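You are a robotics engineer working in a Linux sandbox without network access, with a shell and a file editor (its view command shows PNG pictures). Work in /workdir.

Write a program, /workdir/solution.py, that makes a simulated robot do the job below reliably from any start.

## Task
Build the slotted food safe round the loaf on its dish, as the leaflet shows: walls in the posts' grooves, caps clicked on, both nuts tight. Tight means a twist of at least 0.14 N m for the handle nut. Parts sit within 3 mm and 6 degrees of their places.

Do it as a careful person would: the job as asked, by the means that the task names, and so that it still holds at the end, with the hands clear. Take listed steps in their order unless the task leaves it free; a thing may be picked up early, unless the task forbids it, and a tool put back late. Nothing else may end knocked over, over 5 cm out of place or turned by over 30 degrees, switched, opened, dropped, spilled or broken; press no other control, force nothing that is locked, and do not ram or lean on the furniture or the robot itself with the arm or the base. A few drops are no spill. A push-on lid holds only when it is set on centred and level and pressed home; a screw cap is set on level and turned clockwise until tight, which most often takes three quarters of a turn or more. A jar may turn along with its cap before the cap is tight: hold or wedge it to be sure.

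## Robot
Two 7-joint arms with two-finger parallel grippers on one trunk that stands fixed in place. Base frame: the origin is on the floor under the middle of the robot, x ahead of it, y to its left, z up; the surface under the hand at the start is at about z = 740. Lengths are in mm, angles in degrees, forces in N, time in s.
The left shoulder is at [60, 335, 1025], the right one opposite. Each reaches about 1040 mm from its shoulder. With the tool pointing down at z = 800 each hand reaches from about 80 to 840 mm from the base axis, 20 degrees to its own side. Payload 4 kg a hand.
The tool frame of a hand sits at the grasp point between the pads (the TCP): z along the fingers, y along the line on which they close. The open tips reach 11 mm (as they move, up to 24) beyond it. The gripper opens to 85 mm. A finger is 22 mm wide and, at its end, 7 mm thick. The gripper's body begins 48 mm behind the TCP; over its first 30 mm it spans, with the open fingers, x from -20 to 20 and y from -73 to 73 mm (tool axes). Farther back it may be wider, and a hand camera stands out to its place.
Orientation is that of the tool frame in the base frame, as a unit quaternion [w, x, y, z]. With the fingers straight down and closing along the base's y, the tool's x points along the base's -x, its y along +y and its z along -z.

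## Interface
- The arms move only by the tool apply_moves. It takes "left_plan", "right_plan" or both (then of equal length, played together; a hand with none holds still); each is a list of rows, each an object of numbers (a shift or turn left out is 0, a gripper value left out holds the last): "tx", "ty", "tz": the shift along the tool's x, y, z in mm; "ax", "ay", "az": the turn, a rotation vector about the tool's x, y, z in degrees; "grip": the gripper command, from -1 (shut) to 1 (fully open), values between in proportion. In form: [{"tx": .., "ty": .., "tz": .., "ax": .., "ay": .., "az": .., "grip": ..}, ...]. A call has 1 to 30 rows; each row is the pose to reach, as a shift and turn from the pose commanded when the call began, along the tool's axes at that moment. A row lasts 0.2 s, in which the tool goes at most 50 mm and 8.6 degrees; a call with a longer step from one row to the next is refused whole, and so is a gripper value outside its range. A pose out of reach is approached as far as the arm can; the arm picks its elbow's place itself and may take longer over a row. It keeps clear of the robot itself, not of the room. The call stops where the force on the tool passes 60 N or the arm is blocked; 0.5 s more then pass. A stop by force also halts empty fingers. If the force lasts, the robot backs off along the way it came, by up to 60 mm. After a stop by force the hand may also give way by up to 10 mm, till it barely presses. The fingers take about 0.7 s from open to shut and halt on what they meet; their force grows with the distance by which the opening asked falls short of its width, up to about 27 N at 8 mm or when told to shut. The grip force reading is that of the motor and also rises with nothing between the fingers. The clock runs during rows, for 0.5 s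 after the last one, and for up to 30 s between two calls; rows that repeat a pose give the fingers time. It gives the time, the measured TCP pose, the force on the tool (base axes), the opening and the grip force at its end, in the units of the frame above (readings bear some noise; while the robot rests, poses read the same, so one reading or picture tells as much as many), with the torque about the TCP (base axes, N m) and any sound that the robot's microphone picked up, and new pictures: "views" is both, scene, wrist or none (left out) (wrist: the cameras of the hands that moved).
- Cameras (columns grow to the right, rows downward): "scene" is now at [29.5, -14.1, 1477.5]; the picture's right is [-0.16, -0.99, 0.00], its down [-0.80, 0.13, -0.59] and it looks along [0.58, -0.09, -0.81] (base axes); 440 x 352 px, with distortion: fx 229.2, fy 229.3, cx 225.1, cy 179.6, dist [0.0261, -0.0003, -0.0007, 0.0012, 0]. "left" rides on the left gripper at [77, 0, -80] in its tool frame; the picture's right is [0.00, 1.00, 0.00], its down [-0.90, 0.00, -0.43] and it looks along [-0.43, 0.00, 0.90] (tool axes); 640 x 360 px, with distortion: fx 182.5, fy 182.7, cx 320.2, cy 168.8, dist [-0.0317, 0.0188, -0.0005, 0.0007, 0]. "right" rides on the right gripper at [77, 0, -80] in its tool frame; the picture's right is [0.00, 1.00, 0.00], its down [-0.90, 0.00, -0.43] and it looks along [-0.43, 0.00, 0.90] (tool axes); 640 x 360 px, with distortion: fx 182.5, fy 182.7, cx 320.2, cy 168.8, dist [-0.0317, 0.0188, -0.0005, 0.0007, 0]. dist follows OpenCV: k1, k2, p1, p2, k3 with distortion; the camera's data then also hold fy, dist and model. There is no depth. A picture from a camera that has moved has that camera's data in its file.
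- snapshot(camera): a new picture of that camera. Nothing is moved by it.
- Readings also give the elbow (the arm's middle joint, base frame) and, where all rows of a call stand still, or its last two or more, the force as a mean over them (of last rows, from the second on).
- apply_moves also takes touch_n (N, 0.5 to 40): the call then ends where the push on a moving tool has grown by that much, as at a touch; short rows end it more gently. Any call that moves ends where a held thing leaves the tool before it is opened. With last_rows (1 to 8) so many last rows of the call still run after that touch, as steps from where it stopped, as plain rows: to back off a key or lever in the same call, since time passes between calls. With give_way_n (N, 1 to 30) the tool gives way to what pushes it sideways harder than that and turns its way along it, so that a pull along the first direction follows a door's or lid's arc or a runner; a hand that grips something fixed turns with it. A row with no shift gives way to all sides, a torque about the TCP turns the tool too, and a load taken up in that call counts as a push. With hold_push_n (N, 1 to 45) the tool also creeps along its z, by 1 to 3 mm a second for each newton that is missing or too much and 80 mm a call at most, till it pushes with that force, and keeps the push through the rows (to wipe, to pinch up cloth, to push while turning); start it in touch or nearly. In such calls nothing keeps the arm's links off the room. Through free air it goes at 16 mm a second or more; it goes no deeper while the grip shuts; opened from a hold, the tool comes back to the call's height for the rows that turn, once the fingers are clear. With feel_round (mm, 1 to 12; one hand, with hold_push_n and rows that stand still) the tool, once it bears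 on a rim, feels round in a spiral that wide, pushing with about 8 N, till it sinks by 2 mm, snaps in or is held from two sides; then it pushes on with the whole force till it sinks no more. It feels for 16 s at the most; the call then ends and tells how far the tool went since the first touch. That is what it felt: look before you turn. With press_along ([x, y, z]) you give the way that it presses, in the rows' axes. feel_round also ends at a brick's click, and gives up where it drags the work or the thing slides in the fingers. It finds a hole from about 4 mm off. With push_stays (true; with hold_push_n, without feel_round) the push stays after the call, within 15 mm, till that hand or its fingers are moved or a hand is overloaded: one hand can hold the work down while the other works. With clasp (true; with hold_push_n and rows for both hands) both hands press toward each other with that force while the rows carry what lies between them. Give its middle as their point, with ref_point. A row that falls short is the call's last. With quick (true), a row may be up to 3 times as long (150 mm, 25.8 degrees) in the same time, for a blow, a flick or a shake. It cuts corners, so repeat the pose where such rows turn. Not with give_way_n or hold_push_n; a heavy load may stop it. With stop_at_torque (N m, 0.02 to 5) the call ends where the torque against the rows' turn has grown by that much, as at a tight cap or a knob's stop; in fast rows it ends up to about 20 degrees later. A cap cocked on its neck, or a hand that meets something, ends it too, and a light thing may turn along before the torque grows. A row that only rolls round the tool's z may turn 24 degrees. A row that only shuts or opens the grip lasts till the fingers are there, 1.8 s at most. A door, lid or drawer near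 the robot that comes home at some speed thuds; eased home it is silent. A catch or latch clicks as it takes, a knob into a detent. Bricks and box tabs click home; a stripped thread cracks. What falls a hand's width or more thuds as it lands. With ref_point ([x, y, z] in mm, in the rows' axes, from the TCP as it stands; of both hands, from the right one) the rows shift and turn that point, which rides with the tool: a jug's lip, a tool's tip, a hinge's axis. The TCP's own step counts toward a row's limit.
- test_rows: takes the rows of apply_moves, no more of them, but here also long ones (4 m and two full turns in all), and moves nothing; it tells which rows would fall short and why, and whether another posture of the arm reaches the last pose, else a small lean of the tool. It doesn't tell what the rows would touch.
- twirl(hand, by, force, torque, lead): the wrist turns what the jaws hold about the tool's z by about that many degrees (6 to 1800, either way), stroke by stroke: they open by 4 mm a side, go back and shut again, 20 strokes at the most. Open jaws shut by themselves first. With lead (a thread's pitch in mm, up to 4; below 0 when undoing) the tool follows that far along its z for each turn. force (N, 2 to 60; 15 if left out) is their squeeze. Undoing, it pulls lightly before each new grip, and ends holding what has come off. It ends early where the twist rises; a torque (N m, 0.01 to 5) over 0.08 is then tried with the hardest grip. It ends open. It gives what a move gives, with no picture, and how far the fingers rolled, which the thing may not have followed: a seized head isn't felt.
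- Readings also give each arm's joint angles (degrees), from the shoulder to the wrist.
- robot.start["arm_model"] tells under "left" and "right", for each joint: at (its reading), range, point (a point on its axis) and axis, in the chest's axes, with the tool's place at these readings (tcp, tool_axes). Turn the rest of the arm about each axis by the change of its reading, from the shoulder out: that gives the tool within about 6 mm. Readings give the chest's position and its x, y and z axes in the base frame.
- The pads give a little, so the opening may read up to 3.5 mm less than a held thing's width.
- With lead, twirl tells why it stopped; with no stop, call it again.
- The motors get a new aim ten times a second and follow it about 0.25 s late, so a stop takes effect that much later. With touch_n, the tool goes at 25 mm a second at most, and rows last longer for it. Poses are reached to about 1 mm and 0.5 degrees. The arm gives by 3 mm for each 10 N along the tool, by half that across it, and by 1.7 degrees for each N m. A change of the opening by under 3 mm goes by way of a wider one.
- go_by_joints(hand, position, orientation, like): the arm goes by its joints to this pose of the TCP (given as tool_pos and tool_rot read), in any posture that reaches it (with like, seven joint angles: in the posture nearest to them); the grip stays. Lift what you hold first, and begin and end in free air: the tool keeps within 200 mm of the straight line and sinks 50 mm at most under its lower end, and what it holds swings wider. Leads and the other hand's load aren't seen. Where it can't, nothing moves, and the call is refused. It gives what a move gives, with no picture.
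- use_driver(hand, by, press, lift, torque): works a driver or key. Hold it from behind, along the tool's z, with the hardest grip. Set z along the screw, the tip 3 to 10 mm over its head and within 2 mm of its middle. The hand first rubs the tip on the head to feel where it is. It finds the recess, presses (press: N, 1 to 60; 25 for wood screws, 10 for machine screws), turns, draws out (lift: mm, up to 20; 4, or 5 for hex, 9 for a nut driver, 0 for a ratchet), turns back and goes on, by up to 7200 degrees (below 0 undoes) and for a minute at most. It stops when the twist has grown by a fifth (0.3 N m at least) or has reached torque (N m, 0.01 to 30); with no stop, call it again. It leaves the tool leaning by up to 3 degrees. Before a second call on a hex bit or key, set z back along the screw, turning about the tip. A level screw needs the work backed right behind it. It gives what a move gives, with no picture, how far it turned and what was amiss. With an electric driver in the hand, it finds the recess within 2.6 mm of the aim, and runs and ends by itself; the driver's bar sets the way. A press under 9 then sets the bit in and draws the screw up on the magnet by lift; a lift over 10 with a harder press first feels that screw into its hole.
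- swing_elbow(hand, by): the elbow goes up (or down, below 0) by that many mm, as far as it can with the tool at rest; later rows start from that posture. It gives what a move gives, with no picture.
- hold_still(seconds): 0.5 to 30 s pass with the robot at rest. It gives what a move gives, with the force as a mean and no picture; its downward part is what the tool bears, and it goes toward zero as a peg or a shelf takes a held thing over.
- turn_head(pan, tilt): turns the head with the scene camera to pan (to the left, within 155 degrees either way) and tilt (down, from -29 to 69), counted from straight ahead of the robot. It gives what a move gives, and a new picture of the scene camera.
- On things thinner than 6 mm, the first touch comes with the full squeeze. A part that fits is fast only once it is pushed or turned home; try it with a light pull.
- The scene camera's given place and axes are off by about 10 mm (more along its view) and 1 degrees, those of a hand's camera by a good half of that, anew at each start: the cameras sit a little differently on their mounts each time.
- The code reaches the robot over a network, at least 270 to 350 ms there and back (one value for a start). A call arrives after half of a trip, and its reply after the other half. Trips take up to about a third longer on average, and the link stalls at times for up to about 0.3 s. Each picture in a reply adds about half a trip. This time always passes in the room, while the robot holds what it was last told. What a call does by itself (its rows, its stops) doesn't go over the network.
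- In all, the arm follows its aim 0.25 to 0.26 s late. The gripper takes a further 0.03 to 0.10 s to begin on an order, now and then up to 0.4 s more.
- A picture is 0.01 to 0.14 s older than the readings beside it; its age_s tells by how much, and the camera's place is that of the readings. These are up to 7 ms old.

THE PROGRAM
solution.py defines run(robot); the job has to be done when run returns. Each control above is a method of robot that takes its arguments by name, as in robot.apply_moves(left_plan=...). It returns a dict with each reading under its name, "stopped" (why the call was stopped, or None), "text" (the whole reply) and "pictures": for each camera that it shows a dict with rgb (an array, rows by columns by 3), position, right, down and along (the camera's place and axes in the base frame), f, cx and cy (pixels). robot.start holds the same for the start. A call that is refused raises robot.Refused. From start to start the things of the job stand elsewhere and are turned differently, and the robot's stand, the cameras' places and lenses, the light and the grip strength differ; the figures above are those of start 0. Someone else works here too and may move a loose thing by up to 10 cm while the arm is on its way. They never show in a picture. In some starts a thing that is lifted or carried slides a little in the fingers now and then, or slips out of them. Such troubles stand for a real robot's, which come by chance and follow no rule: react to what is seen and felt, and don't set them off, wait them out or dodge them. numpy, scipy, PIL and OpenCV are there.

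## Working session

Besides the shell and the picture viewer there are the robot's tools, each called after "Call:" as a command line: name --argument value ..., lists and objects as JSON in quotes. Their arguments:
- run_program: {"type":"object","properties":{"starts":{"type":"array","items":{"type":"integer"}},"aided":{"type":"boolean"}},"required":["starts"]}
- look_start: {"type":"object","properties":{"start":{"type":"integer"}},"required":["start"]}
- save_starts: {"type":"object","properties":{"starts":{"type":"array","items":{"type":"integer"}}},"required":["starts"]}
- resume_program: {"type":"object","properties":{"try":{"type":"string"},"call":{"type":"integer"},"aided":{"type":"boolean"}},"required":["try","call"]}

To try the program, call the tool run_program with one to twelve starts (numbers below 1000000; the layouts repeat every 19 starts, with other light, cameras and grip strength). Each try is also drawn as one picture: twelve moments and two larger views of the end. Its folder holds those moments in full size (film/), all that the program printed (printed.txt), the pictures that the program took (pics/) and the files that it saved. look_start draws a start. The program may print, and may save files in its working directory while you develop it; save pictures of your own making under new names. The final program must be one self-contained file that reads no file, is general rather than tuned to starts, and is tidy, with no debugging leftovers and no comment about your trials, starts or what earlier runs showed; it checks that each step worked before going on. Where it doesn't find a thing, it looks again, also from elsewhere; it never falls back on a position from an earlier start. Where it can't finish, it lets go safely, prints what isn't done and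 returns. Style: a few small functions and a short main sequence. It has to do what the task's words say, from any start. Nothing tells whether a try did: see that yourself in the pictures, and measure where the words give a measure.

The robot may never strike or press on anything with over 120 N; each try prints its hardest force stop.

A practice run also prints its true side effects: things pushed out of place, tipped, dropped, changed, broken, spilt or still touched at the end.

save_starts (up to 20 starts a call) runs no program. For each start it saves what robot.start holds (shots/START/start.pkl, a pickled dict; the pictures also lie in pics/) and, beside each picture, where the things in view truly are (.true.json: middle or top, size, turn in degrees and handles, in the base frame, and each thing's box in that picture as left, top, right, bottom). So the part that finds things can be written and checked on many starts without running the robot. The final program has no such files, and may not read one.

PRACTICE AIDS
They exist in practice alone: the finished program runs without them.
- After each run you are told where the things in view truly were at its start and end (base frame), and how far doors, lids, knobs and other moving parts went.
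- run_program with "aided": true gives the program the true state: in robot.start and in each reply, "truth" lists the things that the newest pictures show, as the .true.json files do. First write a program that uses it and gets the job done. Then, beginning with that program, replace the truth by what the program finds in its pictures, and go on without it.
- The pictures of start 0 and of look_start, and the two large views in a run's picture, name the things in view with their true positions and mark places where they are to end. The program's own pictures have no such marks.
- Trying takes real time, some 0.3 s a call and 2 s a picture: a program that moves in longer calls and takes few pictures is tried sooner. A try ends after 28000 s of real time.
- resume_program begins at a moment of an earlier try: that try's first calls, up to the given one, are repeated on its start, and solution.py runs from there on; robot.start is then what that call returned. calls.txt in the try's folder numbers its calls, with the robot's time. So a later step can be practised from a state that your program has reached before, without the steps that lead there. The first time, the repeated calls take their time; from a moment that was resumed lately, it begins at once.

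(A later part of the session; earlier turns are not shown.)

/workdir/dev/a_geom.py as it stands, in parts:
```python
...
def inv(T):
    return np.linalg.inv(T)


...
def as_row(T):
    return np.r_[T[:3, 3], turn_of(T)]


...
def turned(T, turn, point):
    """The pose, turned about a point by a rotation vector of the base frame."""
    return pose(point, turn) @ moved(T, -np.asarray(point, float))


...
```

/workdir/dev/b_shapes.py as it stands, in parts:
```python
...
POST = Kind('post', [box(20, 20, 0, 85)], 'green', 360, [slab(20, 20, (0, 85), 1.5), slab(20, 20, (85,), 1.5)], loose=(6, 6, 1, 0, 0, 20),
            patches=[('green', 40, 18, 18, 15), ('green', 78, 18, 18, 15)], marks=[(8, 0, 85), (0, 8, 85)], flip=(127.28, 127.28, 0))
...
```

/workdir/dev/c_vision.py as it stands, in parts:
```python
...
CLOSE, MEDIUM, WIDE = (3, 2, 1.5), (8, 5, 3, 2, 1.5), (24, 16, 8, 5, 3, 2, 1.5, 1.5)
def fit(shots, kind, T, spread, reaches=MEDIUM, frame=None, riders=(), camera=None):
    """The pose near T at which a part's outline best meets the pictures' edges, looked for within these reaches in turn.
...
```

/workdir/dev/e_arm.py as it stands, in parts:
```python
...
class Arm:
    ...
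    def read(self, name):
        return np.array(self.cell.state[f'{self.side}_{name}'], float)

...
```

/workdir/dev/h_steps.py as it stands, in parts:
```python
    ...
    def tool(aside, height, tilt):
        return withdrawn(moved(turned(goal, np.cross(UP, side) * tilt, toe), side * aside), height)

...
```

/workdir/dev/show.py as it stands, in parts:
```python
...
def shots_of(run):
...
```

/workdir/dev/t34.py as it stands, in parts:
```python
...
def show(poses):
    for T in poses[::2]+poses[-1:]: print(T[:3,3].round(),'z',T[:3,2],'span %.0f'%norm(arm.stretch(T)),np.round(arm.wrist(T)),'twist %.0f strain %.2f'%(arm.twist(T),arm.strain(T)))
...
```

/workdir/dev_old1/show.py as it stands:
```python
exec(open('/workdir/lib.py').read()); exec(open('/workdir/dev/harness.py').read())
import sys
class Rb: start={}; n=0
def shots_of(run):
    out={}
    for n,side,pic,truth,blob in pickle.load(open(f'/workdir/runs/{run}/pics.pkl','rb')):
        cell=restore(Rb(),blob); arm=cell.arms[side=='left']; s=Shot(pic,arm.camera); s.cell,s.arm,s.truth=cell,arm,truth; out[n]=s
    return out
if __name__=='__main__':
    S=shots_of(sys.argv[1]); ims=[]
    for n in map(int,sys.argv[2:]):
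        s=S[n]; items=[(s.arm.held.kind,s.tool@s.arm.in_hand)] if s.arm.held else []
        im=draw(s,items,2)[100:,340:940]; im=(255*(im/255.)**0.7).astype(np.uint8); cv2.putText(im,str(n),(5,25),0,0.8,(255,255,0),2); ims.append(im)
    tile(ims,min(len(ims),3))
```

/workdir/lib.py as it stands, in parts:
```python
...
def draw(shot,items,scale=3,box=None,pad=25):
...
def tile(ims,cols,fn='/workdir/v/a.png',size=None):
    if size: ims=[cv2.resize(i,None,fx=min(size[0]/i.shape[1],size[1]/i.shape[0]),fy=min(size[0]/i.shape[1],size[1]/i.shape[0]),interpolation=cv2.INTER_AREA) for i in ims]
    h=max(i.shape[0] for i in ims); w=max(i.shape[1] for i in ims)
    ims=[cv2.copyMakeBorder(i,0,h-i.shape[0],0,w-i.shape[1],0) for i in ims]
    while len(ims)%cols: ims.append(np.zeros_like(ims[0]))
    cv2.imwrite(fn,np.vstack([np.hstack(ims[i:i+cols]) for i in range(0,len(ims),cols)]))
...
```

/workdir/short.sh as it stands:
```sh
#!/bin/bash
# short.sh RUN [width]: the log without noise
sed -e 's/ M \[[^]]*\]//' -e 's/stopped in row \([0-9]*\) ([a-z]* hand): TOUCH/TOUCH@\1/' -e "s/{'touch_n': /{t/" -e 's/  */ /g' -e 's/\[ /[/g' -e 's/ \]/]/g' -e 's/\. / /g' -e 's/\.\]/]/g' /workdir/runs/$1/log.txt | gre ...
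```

View /workdir/runs/032_start135/film.png

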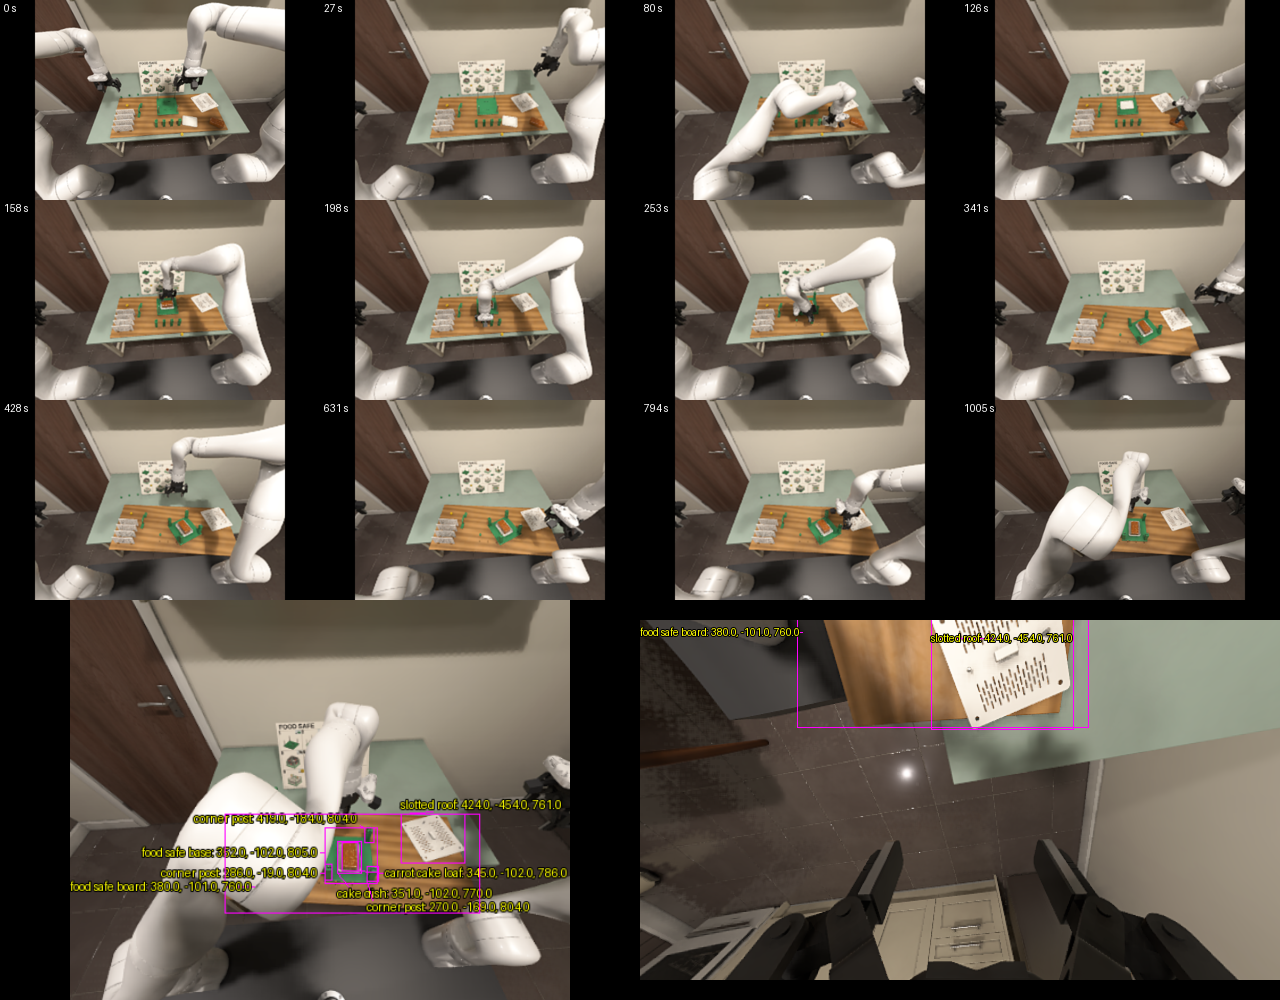

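```bash
cd /workdir && ./short.sh 032_start135 230 | sed -n '/CK 103/,/DISCOVER post 3/p'
```

```text
== CK 103 post wall 334 cpu 31
SIGHT post right 0.73 [388.1 -85.9 750]
#104 t245 apply r 8 [386.9 -82.2 874.4] F [1 0.5 -0.3] op 33.30 0.10 e [-1 0.9 0.8] 0.4
 fit post share 0.96 125 shift [-1 0.2 -0] turn [0 0 -0.5] at [387.1 -85.7 750] yaw 90.17
TAKE post right 0.73 grip 0.40 [387.1 -85.7 750] tilt 0.00 lean 20.00 -> [-75 75 12 -0 -0 -90] lean 20.00
#106 t248 apply r 6 [385.9 -82.8 873.6] F [0.3 -0.7 0.2] op 33.30 0.10 e [-1 0 0.1] 0.2
#107 t251 apply r 10 {t6} [387.4 -83.5 828.5] F [0.2 0 -0.2] op 33.30 0.10 e [0.5 -0.7 0] 0.2
#108 t252 apply r 1 [387.4 -83.5 828.6] F [0.3 -1 0.1] op 19.80 28.30 e [0.5 -0.7 0.1] 0.2
#109 t253 apply r 3 [387.2 -83.1 868.7] F [0.6 -0.4 0.2] op 19.80 27.60 e [0.3 -0.3 0.2] 0.3
#110 t258 apply r 19 [645 5.4 955.3] F [-0.2 0.1 -0.8] op 19.80 27.80 e [0.6 -0.5 -0.3] 0.4
 fit post share 0.69 137 shift [5.9 -0.1 -6.3] turn [-0.1 -5.9 0] at [653.8 5.5 870.8] yaw 179.47
 fit post share 0.77 129 shift [7.3 -0.1 -7.3] turn [-0.1 -5.5 0] at [655.3 5.5 869.7] yaw 179.47
 fit base share 0.94 241 shift [1.2 -0.4 0] turn [0 0 -0] at [572.8 -69 750] yaw -90.33
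#112 t260 apply r 3 {t3} [648.7 5.1 951.4] F [-0.1 -0.3 -0.8] op 19.80 28.50 e [0.1 -0.2 -0.8] 0.1
 off [0.13 -0.25]
#113 t263 apply r 30 {t6} [649.3 5.5 939.7] F [-0.8 -0.4 0.5] op 19.80 28.00 TOUCH@9 e [0.7 0.2 -0] 0.2
#114 t269 apply r 3 {'hold_push_n': 10, 'feel_round': 3, 'press_along': [0.24289720457421177, 1.3826983626041366e-16, 0.9700520336610983]} [650.9 3.8 922.5] F [-0.8 0.4 0.3] op 19.80 27.80 stopped in row 3 (right hand): it sank an
 TEXT right joints allow a turn about the tool's z of: [340.0, -50.0] | the right tool went since the first touch: [1.7, -1.8, -17.4] | stopped in row 3 (right hand): it sank and bears again, or is held from two sides; the command
#115 t271 apply r 22 {t6} [651.2 3.8 922.5] F [-1.1 0.2 -0.7] op 19.80 27.80 TOUCH@2 e [0.3 0 0] 1.1
#116 t272 apply r 22 {t12} [652.6 3.2 919.1] F [0.6 -0.4 -5.2] op 19.80 28.10 TOUCH@4 e [1.7 -0.6 -0] 1.3
HEIGHT 71.86 off [4.03 -2.15]
#117 t274 apply r 5 [651.1 3.6 964.1] F [0.1 -0.7 -8.1] op 19.80 27.80 e [0.2 -0.2 1.8] 1.6
#118 t275 go_by r [651.4 4 962.6] F [0.5 0.3 -8.5] op 19.80 27.80 
 fit post share 0.54 135 shift [4.6 -0 -2.3] turn [-0 -3.7 -0] at [655.5 4.6 875.3] yaw 179.55
 fit post share 0.52 132 shift [7.9 -0.1 -4.7] turn [-0 -5.8 -0] at [658.8 4.6 873] yaw 179.55
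 fit base share 0.09 247 shift [-0.6 -0.6 0] turn [0 0 -0.6] at [572.2 -69.5 750] yaw -90.89
 fit base share 0.13 239 shift [11.4 8.5 0] turn [0 0 0.8] at [584.2 -60.5 750] yaw -89.53
!! TROUBLE in aim the safe is not where it was seen
SET_DOWN [387.1 -85.7 750]
#120 t281 apply r 18 [386.3 -87 893.9] F [0.9 0.5 0.1] op 0.10 21.70 stopped in row 18 (right hand): the held thing left the tool; the commanded pose is now the measured one heard=thud, thud e [0 0 0] 0.0
!! TROUBLE in set_down the post slipped out of the fingers
LET_GO
#121 t283 apply r 5 [386.2 -88.7 944.1] F [0.4 0.1 0.2] op 20.10 0.10 e [0 -1.7 0.2] 0.1
#122 t286 apply r 9 [573.5 -69.4 980] F [-0.5 0.1 -0.5] op 84.90 0.10 e [0.9 -0.2 0.2] 0.2
#124 t289 apply r 10 [572.1 -69.1 979.8] F [0.5 0.1 -0.1] op 84.90 0.10 e [-0.6 0.2 -0] 0.3
#126 t294 apply r 16 [573.8 -69.2 979.2] F [0 -0.2 -0.3] op 84.90 0.10 e [1.1 0 -0.7] 0.2
 fit base share 0.01 1251 shift [-0.2 -1.5 0] turn [0 0 0.2] at [572.6 -70.4 750] yaw -90.09
 fit base share 0.02 1192 shift [-15.1 -2.4 0] turn [0 0 -2.7] at [557.8 -71.3 750] yaw -93.07
 fit base share 0.07 1273 shift [-13.9 20.4 0] turn [0 0 1.2] at [468.9 -138.6 750] yaw -89.09
 fit base share 0.06 1317 shift [-8.1 -19.2 0] turn [0 0 -6.3] at [474.8 -148.2 750] yaw -96.64
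 fit base share 0.05 1275 shift [-19.3 5.6 0] turn [0 0 22.4] at [463.5 -93.3 750] yaw -67.89
 fit base share 0.03 1239 shift [-6.2 6.4 0] turn [0 0 6.6] at [476.6 -62.6 750] yaw -83.71
 fit base share 0.03 1204 shift [-23.4 50.2 0] turn [0 0 21.7] at [459.4 11.2 750] yaw -68.63
 fit base share 0.08 1108 shift [-36.9 28.7 0] turn [0 0 11.1] at [446 19.8 750] yaw -79.18
 fit base share 0.08 1109 shift [-36.7 -1.3 0] turn [0 0 11.1] at [446.2 19.8 750] yaw -79.27
 fit base share 0.10 1263 shift [-22.4 34.3 0] turn [0 0 12.9] at [490.4 -124.6 750] yaw -77.43
 fit base share 0.06 1299 shift [-16.8 3.1 0] turn [0 0 8.2] at [496 -125.8 750] yaw -82.14
 fit base share 0.05 1372 shift [-25.6 -27.9 0] turn [0 0 0.7] at [487.2 -126.9 750] yaw -89.59
 fit base share 0.04 1329 shift [-24.8 -11 0] turn [0 0 12.8] at [488.1 -79.9 750] yaw -77.54
 fit base share 0.03 1271 shift [-51.4 22 0] turn [0 0 26.7] at [461.5 -17 750] yaw -63.68
 fit base share 0.03 1303 shift [-17.2 36.7 0] turn [0 0 16.3] at [495.7 27.8 750] yaw -73.99
 fit base share 0.03 1390 shift [13.1 4.6 0] turn [0 0 -12.6] at [525.9 25.7 750] yaw -102.94
 fit base share 0.07 1324 shift [-16 17.2 0] turn [0 0 -5] at [526.9 -141.7 750] yaw -95.34
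 fit base share 0.07 1324 shift [-15.9 -12.6 0] turn [0 0 -5] at [526.9 -141.6 750] yaw -95.37
 fit base share 0.04 1336 shift [-48.7 -11.5 0] turn [0 0 8.2] at [494.1 -110.5 750] yaw -82.08
 fit base share 0.03 1352 shift [-27.1 1.2 0] turn [0 0 18.1] at [515.7 -67.8 750] yaw -72.19
 fit base share 0.03 1285 shift [-51.7 19.8 0] turn [0 0 26.8] at [491.1 -19.2 750] yaw -63.53
 fit base share 0.03 1467 shift [4.5 3.8 0] turn [0 0 -10] at [547.3 -5.2 750] yaw -100.31
 fit base share 0.03 1478 shift [-2.2 -19.3 0] turn [0 0 -4.7] at [540.6 1.7 750] yaw -95.07
 fit base share 0.03 1239 shift [-53.6 -38 0] turn [0 0 -11.8] at [519.2 -196.9 750] yaw -102.17
 fit base share 0.07 1322 shift [-45.5 -13 0] turn [0 0 -5.3] at [527.4 -142 750] yaw -95.63
 fit base share 0.07 1274 shift [-80.2 17.9 0] turn [0 0 38.4] at [492.7 -81.1 750] yaw -51.94
 fit base share 0.12 1255 shift [-79.6 -40.7 0] turn [0 0 20.3] at [493.3 -109.6 750] yaw -70.05
 fit base share 0.02 1495 shift [-31.6 15.7 0] turn [0 0 -12.9] at [541.3 -23.3 750] yaw -103.24
 fit base share 0.02 1483 shift [-18.1 -5.4 0] turn [0 0 -3.7] at [554.7 -14.3 750] yaw -94.04
 fit base share 0.04 1397 shift [23.4 34.2 0] turn [0 0 15.7] at [596.2 55.2 750] yaw -74.62
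 fit base share 0.03 1234 shift [-73.4 -45.7 0] turn [0 0 -22.2] at [529.4 -204.6 750] yaw -112.57
 fit base share 0.00 1302 shift [0 0 0] turn [0 0 -0] at [602.8 -129 750] yaw -90.33
 fit base share 0.01 1385 shift [-70.8 38.1 0] turn [0 0 29.8] at [532 -60.9 750] yaw -60.52
 fit base share 0.00 1395 shift [28.8 -17.3 0] turn [0 0 4.8] at [631.6 -86.3 750] yaw -85.53
 fit base share 0.02 1430 shift [39.6 -4.4 0] turn [0 0 -4.2] at [642.5 -43.4 750] yaw -94.56
 fit base share 0.02 1484 shift [18.3 20 0] turn [0 0 9.6] at [621.1 11 750] yaw -80.71
 fit base share 0.03 1358 shift [-36 -0.6 0] turn [0 0 -10.5] at [566.8 20.5 750] yaw -100.85
 fit base share 0.00 1263 shift [-0 -0 0] turn [0 0 -0] at [632.8 -159 750] yaw -90.33
 fit base share 0.01 1397 shift [-23 58.9 0] turn [0 0 7.7] at [609.8 -70.1 750] yaw -82.64
 fit base share 0.01 1343 shift [18.6 11.1 0] turn [0 0 9.6] at [651.4 -87.9 750] yaw -80.77
 fit base share 0.01 1400 shift [-9.4 5.9 0] turn [0 0 -3.1] at [623.4 -63.1 750] yaw -93.39
 fit base share 0.01 1419 shift [4.2 -16.7 0] turn [0 0 -0.6] at [637 -55.6 750] yaw -90.90
 fit base share 0.02 1370 shift [10.5 24 0] turn [0 0 18.3] at [643.3 15 750] yaw -72.02
 fit base share 0.02 1364 shift [11.3 -5.6 0] turn [0 0 17.9] at [644.2 15.4 750] yaw -72.46
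 fit base share 0.00 1370 shift [-28.4 40.7 0] turn [0 0 10.5] at [634.4 -118.3 750] yaw -79.82
 fit base share 0.02 880 shift [81.2 28.8 0] turn [0 0 -12.7] at [744 -100.2 750] yaw -103.01
 fit base share 0.01 1281 shift [-8.5 -7 0] turn [0 0 16.3] at [654.3 -105.9 750] yaw -73.99
 fit base share 0.02 1168 shift [11 -3 0] turn [0 0 -2.3] at [673.9 -72 750] yaw -92.62
 fit base share 0.00 1253 shift [5.5 -21.9 0] turn [0 0 -7.2] at [668.3 -60.9 750] yaw -97.57
 fit base share 0.03 960 shift [62 79.7 0] turn [0 0 -42.3] at [724.8 70.8 750] yaw -132.63
 fit base share 0.02 1140 shift [33.7 47.5 0] turn [0 0 -24] at [696.5 68.6 750] yaw -114.32
#128 t319 apply r 10 [385.5 -88 918.6] F [0.5 0.1 -0.2] op 84.90 0.00 e [-0.9 -1 -1.2] 0.1
#130 t323 apply r 10 [386.8 -87.2 918.8] F [-0.8 0.4 -1] op 84.90 0.00 e [0.4 -0.2 -1.1] 0.3
#132 t326 apply r 10 [386.9 -86.8 919.7] F [0.5 0 -0.5] op 84.90 0.10 e [0.5 0.2 -0.1] 0.1
DISCOVER post 3 cpu 9 nothing
```

```bash
cd /workdir && cat dev/show.py; cat dev/t38.py; sed -n '/^def fit(/,/^def fit_tumbled/p' dev/c_vision.py
```

```text
exec(open('/workdir/lib.py').read()); exec(open('/workdir/dev/harness.py').read())
import sys,re
class Rb: start={}; n=0
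def true_of(s,kind,T): return versus(s.truth,kind,T)
def shots_of(run):
    out={}; ops={}; op={}
    for l in open(f'/workdir/runs/{run}/log.txt'):
        m=re.match(r'#(\d+) t\d+ \S+ ([lr]) .* op ([\d.]+)',l)
        if m: op[m[2]]=float(m[3])
        m=re.match(r'#(\d+) look (.)',l)
        if m: ops[int(m[1])]=op.get(m[2],85)
    for n,side,pic,truth,blob in pickle.load(open(f'/workdir/runs/{run}/pics.pkl','rb')):
        if pic['rgb'].ndim<3: pic['rgb']=cv2.imdecode(pic['rgb'],1)
        cell=restore(Rb(),blob); arm=cell.arms[side=='left']; s=Shot(pic,arm.camera); s.cell,s.arm,s.truth=cell,arm,truth; out[n]=s
        if arm.held: arm.held.at=s.tool@arm.in_hand
        s.things=[Part(p.kind,p.at,p.fitted) for p in cell.parts]+[Part(hand(round(ops.get(n,85))),s.tool)]
    return out
if __name__=='__main__':
    S=shots_of(sys.argv[1]); ims=[]
    for n in map(int,sys.argv[2:]):
        s=S[n]; items=[(s.arm.held.kind,s.tool@s.arm.in_hand)] if s.arm.held else []
        im=draw(s,items,2)[100:,340:940]; im=(255*(im/255.)**0.7).astype(np.uint8); cv2.putText(im,str(n),(5,25),0,0.8,(255,255,0),2); ims.append(im)
    tile(ims,min(len(ims),3))
exec(open('/workdir/dev/show.py').read().split("if __name__")[0])
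S=shots_of(sys.argv[1]); ims=[]
for n in map(int,sys.argv[2:]):
    s=S[n]; items=[(p.kind,p.at) for p in s.cell.parts if p.kind in KIT and p.fallen and not p.fitted]
    im=draw(s,items,1); cv2.putText(im,str(n),(5,25),0,0.8,(255,255,0),2); ims.append(im)
    print(n,[(t['name'][-4:],t['centre'],t['yaw'],t['tilt']) for t in s.truth or [] if t['tilt']>20 and 'leaf' not in t['name']])
tile(ims,2)
def fit(shots, kind, T, spread, reaches=MEDIUM, frame=None, riders=(), camera=None):
    """The pose near T at which a part's outline best meets the pictures' edges, looked for within these reaches in turn.

    spread tells how far the pose may be off along and about each axis of frame (the part's own, if left out).
    riders are other parts that move with it, each as its kind and its pose in the part's frame.
    With camera, that camera's mount is fitted too, with the help of the open pads in its pictures."""
    frame = T if frame is None else frame
    views = [(shot, what, at) for shot in shots for what, at in [(kind, np.eye(4)), *riders]]
    pads = [(shot, PADS, shot.tool) for shot in shots if camera]
    scale = np.r_[spread, (10, 10, 10, 1, 1, 1) if camera else np.zeros(6), 0.3]
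    free = scale > 0
    mount = camera.mount if camera else None

    def unpack(x):
        full = np.zeros(13)
        full[free] = x * scale[free]
        if camera:
            camera.mount = mount @ pose(full[6:9], full[9:12])
        return frame @ pose(full[:3], full[3:6]) @ inv(frame) @ T, full[12]

    def misses(x):
        part, swell = unpack(x)
        return np.concatenate([((shot.project(carry(at if what is PADS else part @ at, points)) - uv) * normal).sum(1)
                               + swell * (what is not PADS) for shot, what, at, points, uv, normal, _ in matches])

    x = np.zeros(free.sum())
    for reach in reaches:
        part = unpack(x)[0]
        matches = [(shot, what, at, *match(shot, what, at if what is PADS else part @ at, reach))
                   for shot, what, at in views + (pads if reach < 6 else [])]
        trust = min(1.0, np.sqrt(30 * len(matches) / (len(misses(x)) + 1)))
        x = least_squares(lambda y: np.r_[trust * tamed(misses(y), max(reach / 4, 0.4)), 0.5 * y], x, max_nfev=8).x
    return Fit(unpack(x)[0], int((np.abs(misses(x)) < 0.8).sum()), sum(shown for *_, shown in matches))


def refit(shots, kind, T, spread, reaches=MEDIUM, **options):
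    """The fit near T or, where that is clearly better, one from a wider search."""
    near = fit(shots, kind, T, spread, reaches, **options)
    wide = near if near.share > 0.7 else fit(shots, kind, T, 4 * np.array(spread), WIDE[1:], **options)
    return wide if wide.share > near.share + 0.12 and wide.met > 1.2 * near.met else near


def hollow(shots, kind, T):
    """From -1 to 1: whether the pictures show a black hole where the part would show its socket."""
    depths = []
    for shot in shots:
        for socket in facing(shot, kind.sockets, T):
            middle = socket.mean(0)
            inner, rim = (sample(shot.rgb[..., 1] + 10, shot.project(carry(T, middle + (socket - middle) * size))[None]) for size in (0.4, 1.6))
            depths.append(np.log(np.median(rim) / inner.mean()))
    return np.clip(np.mean(depths) / 0.4 - 1, -1, 1) if depths else 0


def fit_tumbled(shots, kind, T):
```

```bash
cd /workdir && ./short.sh 032_start135 150 | grep -E 'fit post|TAKE post' | head -24; cd dev; OMP_NUM_THREADS=1 python3 show.py 032_start135 98 111 119; grep -n "look" ../runs/032_start135/log.txt | sed -n 25,45p | tr '\n' ' '
```

```text
 fit post share 0.94 127 shift [-0.7 0.1 -0] turn [0 0 0.3] at [387 30.2 750] yaw -90.36
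TAKE post right 0.18 grip 0.00 [387 30.2 750] tilt 0.00 lean 0.00 -> [-75 -75 12 0 0 -0] lean 0.00
 fit post share 0.87 107 shift [0 -0.6 -0.9] turn [0.2 0 -0] at [496.6 5.4 876] yaw -89.81
 fit post share 0.80 117 shift [0 -0.2 0.4] turn [-0 -0.1 -0.6] at [497.5 7.7 762.4] yaw -90.99
 fit post share 0.95 127 shift [-0.8 -0.1 -0] turn [0 0 0.6] at [387 -27.9 750] yaw -179.90
TAKE post right 0.33 grip 0.00 [387 -27.9 750] tilt 0.00 lean 0.00 -> [75 75 12 0 0 180] lean 0.00
 fit post share 0.88 108 shift [0 -0.3 -0.6] turn [0.3 -0 0] at [645.4 -143.5 876.9] yaw 89.91
 fit post share 0.92 115 shift [0.2 0 -0.4] turn [0.1 -0.1 0.3] at [646.9 -144.4 761.6] yaw 89.95
 fit post share 0.84 128 shift [-0.9 0.3 -0] turn [0 0 -0.3] at [387.2 -143.4 750] yaw 0.04
TAKE post right 0.40 grip 0.20 [387.2 -143.4 750] tilt 0.00 lean 10.00 -> [75 -75 12 0 0 90] lean 10.00
 fit post share 0.93 117 shift [-0 -0.3 -0.2] turn [0.5 -0 0] at [497.5 -142.9 877.7] yaw -0.42
 fit post share 0.95 123 shift [0 -0 -0] turn [0.1 -0.1 -0.1] at [496.3 -143.1 762] yaw -0.41
 fit post share 0.96 125 shift [-1 0.2 -0] turn [0 0 -0.5] at [387.1 -85.7 750] yaw 90.17
TAKE post right 0.73 grip 0.40 [387.1 -85.7 750] tilt 0.00 lean 20.00 -> [-75 75 12 -0 -0 -90] lean 20.00
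 fit post share 0.69 137 shift [5.9 -0.1 -6.3] turn [-0.1 -5.9 0] at [653.8 5.5 870.8] yaw 179.47
 fit post share 0.77 129 shift [7.3 -0.1 -7.3] turn [-0.1 -5.5 0] at [655.3 5.5 869.7] yaw 179.47
 fit post share 0.54 135 shift [4.6 -0 -2.3] turn [-0 -3.7 -0] at [655.5 4.6 875.3] yaw 179.55
 fit post share 0.52 132 shift [7.9 -0.1 -4.7] turn [-0 -5.8 -0] at [658.8 4.6 873] yaw 179.55
 fit post share 0.46 197 shift [-2.4 4.7 -0.9] turn [0.5 0.5 -0.4] at [429.9 -198.2 766.6] yaw 24.88
 fit post share 0.48 200 shift [-2.7 4.1 -2.2] turn [1.7 0.7 -0.9] at [429.6 -198.7 765.3] yaw 26.78
 fit post share 0.41 316 shift [-1.5 1.3 -2.4] turn [-2 4.2 -0] at [430.8 -201.6 765.1] yaw 23.79
 fit post share 0.40 313 shift [-1.4 1.3 -2.3] turn [-2.3 4.9 0.1] at [430.9 -201.5 765.2] yaw 23.98
 fit post share 0.39 104 shift [-1.7 -2.2 -0.1] turn [0 0 -4] at [311.1 -263.5 789.2] yaw 17.80
 fit post share 0.30 110 shift [-8.5 -8.7 0] turn [0 0 -17.1] at [304.2 -270 789.3] yaw 4.73
106:#69 look right 114:#75 look right 122:#79 look right 128:#81 look right 136:#87 look right 144:#91 look right 150:#93 look right 158:#99 look right 166:#103 look right 172:#105 look right 180:#111 look right 194:#119 look right 206:#123 look right 208:#125 look right 210:#127 look right 263:#129 look right 265:#131 look right 267:#133 look right 270:#135 look right 272:#137 look right 274:#139 look right Traceback (most recent call last):
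  File "/workdir/dev/show.py", line 21, in <module>
    s=S[n]; items=[(s.arm.held.kind,s.tool@s.arm.in_hand)] if s.arm.held else []
      ~^^^
KeyError: 98
```

```bash
cd /workdir/dev; cat > t40.py <<'E'
exec(open('/workdir/dev/show.py').read().split("if __name__")[0])
S=shots_of('032_start135'); ims=[]
for n in (99,111,119):
    s=S[n]; T=s.tool@s.arm.in_hand
    if n==111:
        for spread in [(2,0,1.5,0,3,0),(8,0,6,0,12,0),(30,0,30,0,30,0)]:
            for t0 in (0,-6,-12):
                F=fit([s],POST,turned(T,(0,t0,0),s.tool[:3,3]),spread,WIDE[1:],frame=s.tool); print(spread,t0,round(F.share,2),F.met,F.shown,as_row(inv(s.tool)@F.at@inv(s.arm.in_hand)).round(1),F.at[:3,3].round(1))
        T=F.at
    im=draw(s,[(POST,T)],3)[200:1000,660:1260]; im=(255*(im/255.)**0.7).astype(np.uint8); cv2.putText(im,str(n),(5,25),0,0.8,(255,255,0),2); ims.append(im)
tile(ims,3)
E
OMP_NUM_THREADS=1 python3 t40.py; grep -n "^MEDIUM\|^WIDE\|^CLOSE\|CLOSE *=" c_vision.py
```

```text
(2, 0, 1.5, 0, 3, 0) 0 0.67 92 137 [ 4.5  0.   5.8  0.  -6.  -0. ] [653.9   5.5 870.8]
(2, 0, 1.5, 0, 3, 0) -6 0.66 93 141 [ 5.1  0.   5.4 -0.  -6.6  0. ] [654.    5.6 871.1]
(2, 0, 1.5, 0, 3, 0) -12 0.64 92 143 [ 5.5 -0.   5.1 -0.1 -6.9  0.1] [653.9   5.7 871.3]
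(8, 0, 6, 0, 12, 0) 0 0.77 99 129 [ 2.9  0.   7.4  0.  -5.5 -0. ] [655.3   5.5 869.7]
(8, 0, 6, 0, 12, 0) -6 0.53 70 131 [ 0.8 -0.   1.  -0.  -5.1  0. ] [654.6   5.6 876.4]
(8, 0, 6, 0, 12, 0) -12 0.72 93 129 [ 2.6  0.   7.6 -0.1 -5.3  0.1] [655.3   5.7 869.6]
(30, 0, 30, 0, 30, 0) 0 0.77 99 129 [ 2.5  0.   7.7  0.  -5.3 -0. ] [655.5   5.5 869.6]
(30, 0, 30, 0, 30, 0) -6 0.54 70 130 [ 0.8  0.   1.  -0.  -5.2  0. ] [654.6   5.6 876.4]
(30, 0, 30, 0, 30, 0) -12 0.73 94 128 [ 2.2 -0.   7.9 -0.1 -5.1  0.1] [655.6   5.7 869.4]
182:CLOSE, MEDIUM, WIDE = (3, 2, 1.5), (8, 5, 3, 2, 1.5), (24, 16, 8, 5, 3, 2, 1.5, 1.5)
```

View /workdir/v/a.png

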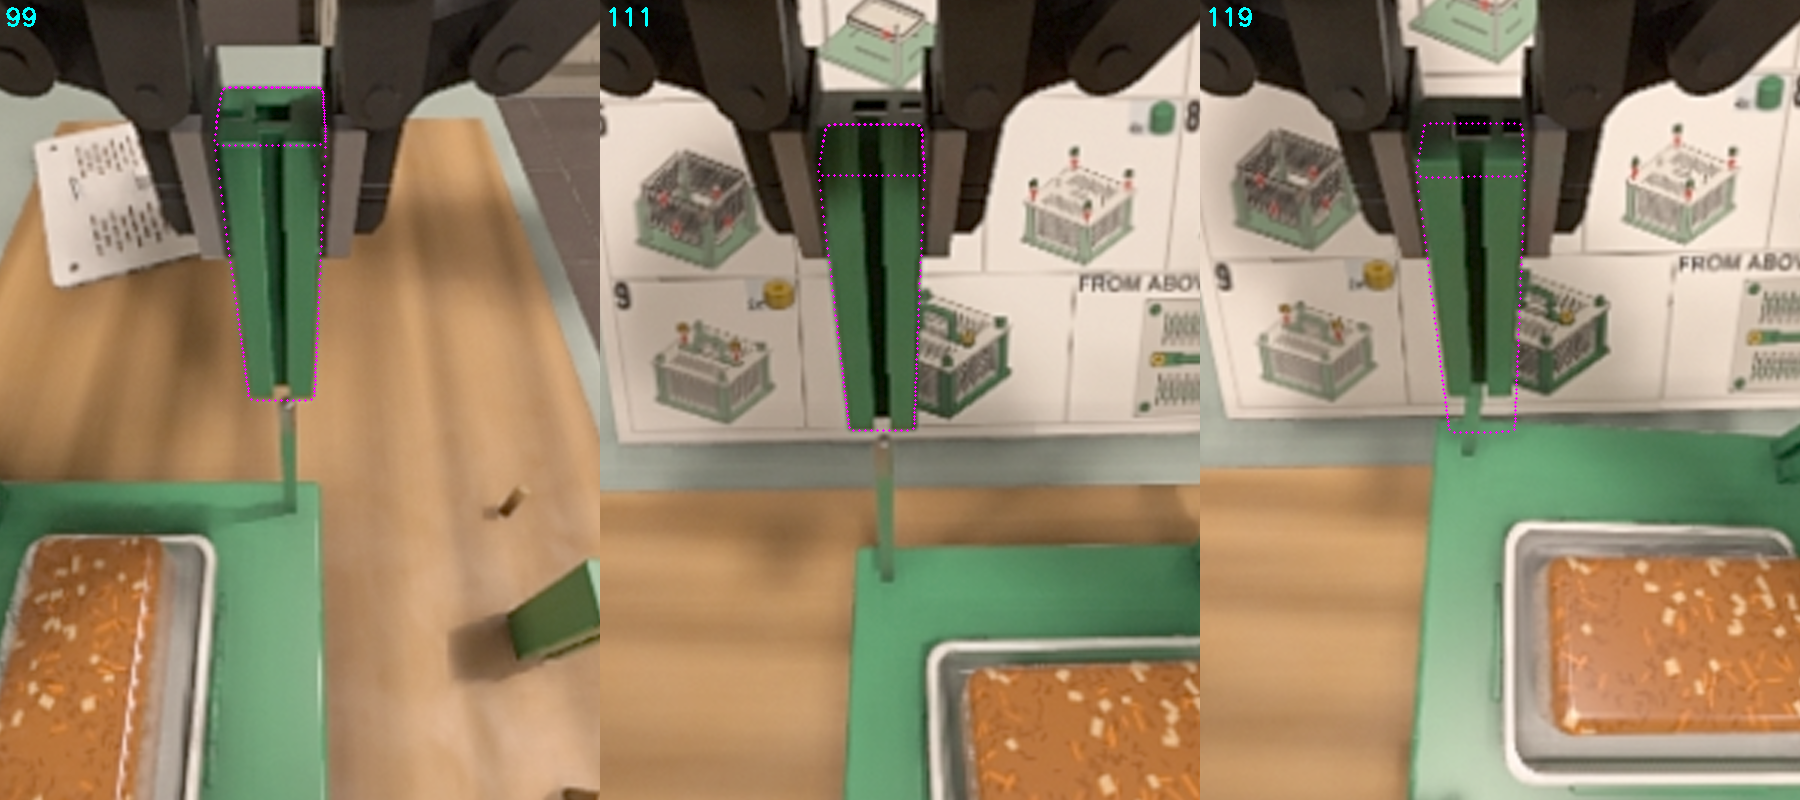

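```bash
cd /workdir/dev; cat > t40.py <<'E'
exec(open('/workdir/dev/show.py').read().split("if __name__")[0])
S=shots_of('032_start135'); ims=[]
s=S[111]; T0=s.tool@s.arm.in_hand
for k,T in enumerate([T0, None]):
    im=draw(s,[(POST,T)] if T is not None else [],4)[320:1100,1000:1560]; im=(255*(im/255.)**0.6).astype(np.uint8); ims.append(im)
s=S[99];im=draw(s,[(POST,s.tool@s.arm.in_hand)],4)[320:1100,1000:1560]; im=(255*(im/255.)**0.6).astype(np.uint8); ims.append(im)
tile(ims,3)
E
OMP_NUM_THREADS=1 python3 t40.py; sed -n '1,200p' c_vision.py
```

```text
# ---------------------------------------------------------------- pictures

HAND_CAMERA = pose((77, 0, -80), (0, -25.48, 0)) @ pose(turn=(0, 0, 90))


def ramp(value, low, high):
    return np.clip((value - low) / (high - low), 0, 1).astype(np.float32)


def sample(image, uv):
    uv = np.asarray(uv, np.float32)
    return cv2.remap(image, uv[..., 0], uv[..., 1], cv2.INTER_LINEAR, borderMode=cv2.BORDER_REPLICATE)


class Camera:
    """What has been learnt of a camera: how it sits on its mount, and its colour cast."""

    def __init__(self):
        self.mount = np.eye(4)
        self.cast = np.zeros(2)


class Shot:
    def __init__(self, picture, camera):
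        self.camera = camera
        self.rgb = picture['rgb'].astype(np.float32)
        u, _, v = np.linalg.svd(np.array([picture['right'], picture['down'], picture['along']], float).T)
        self.given = pose(picture['position'])
        self.given[:3, :3] = u @ v
        self.focal = np.array([picture['f'], picture.get('fy', picture['f'])])
        self.centre = np.array([picture['cx'], picture['cy']])
        self.dist = np.array(picture.get('dist', np.zeros(5)), float)
        self.tool = self.given @ inv(HAND_CAMERA)
        self.things = []            # what is known to stand about
        self.colours = {}

    @property
    def place(self):
        return self.given @ self.camera.mount

    def project(self, points, place=None):
        q = carry(inv(self.place if place is None else place), points)
        xy = np.clip(q[..., :2] / np.maximum(q[..., 2:], 1.0), -4, 4)
        x, y = xy[..., 0], xy[..., 1]
        k1, k2, p1, p2, k3 = self.dist
        r = x * x + y * y
        g = 1 + r * (k1 + r * (k2 + r * k3))
        bent = np.stack([x * g + 2 * p1 * x * y + p2 * (r + 2 * x * x), y * g + p1 * (r + 2 * y * y) + 2 * p2 * x * y], -1)
        return bent * self.focal + self.centre

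    def inside(self, uv, margin=1):
        return ((uv >= margin) & (uv <= np.array(self.rgb.shape[1::-1]) - 1 - margin)).all(-1)

    @cached_property
    def ratios(self):
        log = np.log(cv2.GaussianBlur(self.rgb, (0, 0), 0.6) + 8)
        return log[..., [0, 2]] - log[..., [1]]

    def likeness(self, colour):
        """How much each pixel is of a colour, from 0 to 1."""
        key = colour, *self.camera.cast
        if key not in self.colours:
            self.colours[key] = self.colour_map(colour)
        return self.colours[key]

    def colour_map(self, colour):
        red, blue = np.moveaxis(self.ratios - self.camera.cast, -1, 0)
        level = self.rgb.max(-1)
        if colour == 'green':
            return ramp(-red - blue, 0.3, 0.75) * ramp(-red, 0.02, 0.2)
        if colour == 'yellow':
            return ramp(-blue - 2 * red, 0.08, 0.3) * (ramp(-blue, 0.3, 0.5) * 0.6 + ramp(-blue, 0.55, 1.1) * 0.4) * ramp(red, -0.15, 0.0)
        if colour == 'dark':
            return 1 - ramp(level, 40, 150)
        if colour == 'brown':
            return ramp(red + 0.6 * blue, 0.04, 0.1) * ramp(red, 0.15, 0.3)
        if colour == 'wood':
            return ramp(red, 0.05, 0.15) * ramp(-blue, 0.2, 0.32)
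        pale = ramp(blue, -0.36, -0.15) * ramp(red, -0.35, -0.2) * ramp(level, 40, 110)
        if colour == 'rim':
            return pale * ramp(cv2.morphologyEx(np.log(self.rgb.min(-1) + 20), cv2.MORPH_TOPHAT, np.ones((7, 7))), 0.05, 0.4)
        return pale * (0.3 + 0.7 * np.maximum(ramp(red + blue, -0.135, -0.075), ramp(level, 225, 245)))

    def shows(self, points, kind, T):
        """Which points of a part are not hidden by other things."""
        others = [thing for thing in self.things if thing.kind is not kind or norm((thing.at - T)[:3, 3]) > 15]
        return ~np.any([np.zeros(len(points), bool)] + [thing.hides(self.place[:3, 3], carry(T, points)) for thing in others], 0)

    def cover(self, parts):
        """The pixels that these parts hide."""
        mask = np.zeros(self.rgb.shape[:2], np.uint8)
        for part in parts:
            for cloud in [np.vstack(part.kind.pieces)] if part.kind.pieces else []:
                points = carry(part.at, cloud)
                points = points[carry(inv(self.place), points)[:, 2] > 30]
                if len(points) > 2:
                    cv2.fillConvexPoly(mask, cv2.convexHull(self.project(points).round().astype(np.int32)), 1)
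        return cv2.dilate(mask, np.ones((5, 5)))


# ---------------------------------------------------------------- fitting outlines

def outline(shot, cloud, T):
    """Points (in the part's frame) along the outline of a convex piece, with their pixels and outward normals."""
    q = carry(inv(shot.place) @ T, cloud)
    if q[:, 2].min() < 10:
        return np.zeros((0, 3)), np.zeros((0, 2)), np.zeros((0, 2))
    plane = q[:, :2] / q[:, 2:] * shot.focal
    hull = cv2.convexHull(plane.astype(np.float32), returnPoints=False).ravel()
    hull = np.r_[hull, hull[0]]
    run = np.r_[0, np.cumsum(np.linalg.norm(np.diff(plane[hull], axis=0), axis=1) + 1e-9)]
    at = np.linspace(0, run[-1], int(np.clip(run[-1] / 2, 12, 300)), endpoint=False) + 0.01
    side = np.clip(np.searchsorted(run, at) - 1, 0, len(hull) - 2)
    share = ((at - run[side]) / (run[side + 1] - run[side]))[:, None]
    a, b = cloud[hull[side]], cloud[hull[side + 1]]
    points = a + (b - a) * share
    uv = shot.project(carry(T, points))
    along = shot.project(carry(T, points + (b - a) * 0.01)) - uv
    normal = np.c_[along[:, 1], -along[:, 0]] / (np.linalg.norm(along, axis=1, keepdims=True) + 1e-12)
    keep = shot.inside(uv, 3)
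    return points[keep], uv[keep], normal[keep]


def find_edges(shot, likeness, uv, normal, reach):
    """How far along each normal the part ends, and whether such an edge is there at all.

    Within a short reach, a sharp edge also counts where the same colour goes on behind it."""
    t = np.arange(-reach - 3, reach + 3.01, 0.5)
    line = uv[:, None] + normal[:, None] * t[:, None]
    like, rgb = sample(likeness, line), sample(shot.rgb, line)
    rgb -= 0.6 * rgb.mean(-1, keepdims=True)    # so that the edge of a shadow counts for less
    inner, outer = (like[:, :-12] + like[:, 2:-10]) / 2, (like[:, 10:-2] + like[:, 12:]) / 2
    slope = cv2.GaussianBlur(np.linalg.norm(rgb[:, 2:] - rgb[:, :-2], axis=2), (5, 1), 1.0)
    before, here, after = slope[:, 4:-6], slope[:, 5:-5], slope[:, 6:-4]
    step = np.maximum(inner - outer, 0.35 * np.minimum(inner, outer) * (here > 3.5) * (reach <= 3))
    merit = step * np.sqrt(here) * (here >= before) * (here > after) * (1 - 0.3 * (t[6:-6] / reach) ** 2)
    k = (np.arange(len(uv)), merit.argmax(1))
    shift = 0.25 * (before[k] - after[k]) / np.minimum(before[k] - 2 * here[k] + after[k], -1e-6)
    return t[6:-6][k[1]] + shift, (merit[k] > 0) & (step[k] > 0.25)


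def facing(shot, rings, T):
    """Those of a part's rings, on its top or its underside, that the camera looks at."""
    eye = (inv(T) @ shot.place)[:3, 3]
    return [ring for ring in rings if between(eye - ring[0], UP if ring[0, 2] else -UP) < 65]


def match(shot, kind, T, reach):
    """Outline points of a part that meet an edge in the picture, and how many were looked for."""
    traces = [(*outline(shot, cloud, T), sign, dark) for clouds, sign, dark in
              ((kind.pieces, 1, False), (facing(shot, kind.holes, T), -1, False), (facing(shot, kind.sockets, T), 1, True)) for cloud in clouds]
    points, uv, normal, dark = map(np.concatenate, zip(*[(points, uv, normal * sign, np.full(len(uv), dark)) for points, uv, normal, sign, dark in traces]))
    seen = shot.shows(points, kind, T) | (kind is PADS)
    offset, good = np.zeros(len(uv)), np.zeros(len(uv), bool)
    for these, colour in ((seen & ~dark, kind.colour), (seen & dark, 'dark')):
        if these.any():
            offset[these], good[these] = find_edges(shot, shot.likeness(colour), uv[these], normal[these], reach)
    return points[good], (uv + normal * offset[:, None])[good], normal[good], int(seen.sum())


def tamed(miss, scale):
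    """Misses as they count in a sum of squares: large ones hardly more than small ones."""
    return np.sign(miss) * scale * np.sqrt(np.log1p((miss / scale) ** 2))


@dataclass
class Fit:
    at: np.ndarray
    met: int                        # outline points that lie on an edge of a picture
    shown: int                      # outline points in view

    @property
    def share(self):
        return self.met / max(self.shown, 1)

    @property
    def score(self):
        return self.met - (self.shown - self.met) / 2


CLOSE, MEDIUM, WIDE = (3, 2, 1.5), (8, 5, 3, 2, 1.5), (24, 16, 8, 5, 3, 2, 1.5, 1.5)


def fit(shots, kind, T, spread, reaches=MEDIUM, frame=None, riders=(), camera=None):
    """The pose near T at which a part's outline best meets the pictures' edges, looked for within these reaches in turn.

    spread tells how far the pose may be off along and about each axis of frame (the part's own, if left out).
    riders are other parts that move with it, each as its kind and its pose in the part's frame.
    With camera, that camera's mount is fitted too, with the help of the open pads in its pictures."""
    frame = T if frame is None else frame
    views = [(shot, what, at) for shot in shots for what, at in [(kind, np.eye(4)), *riders]]
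    pads = [(shot, PADS, shot.tool) for shot in shots if camera]
    scale = np.r_[spread, (10, 10, 10, 1, 1, 1) if camera else np.zeros(6), 0.3]
    free = scale > 0
    mount = camera.mount if camera else None

    def unpack(x):
        full = np.zeros(13)
        full[free] = x * scale[free]
```

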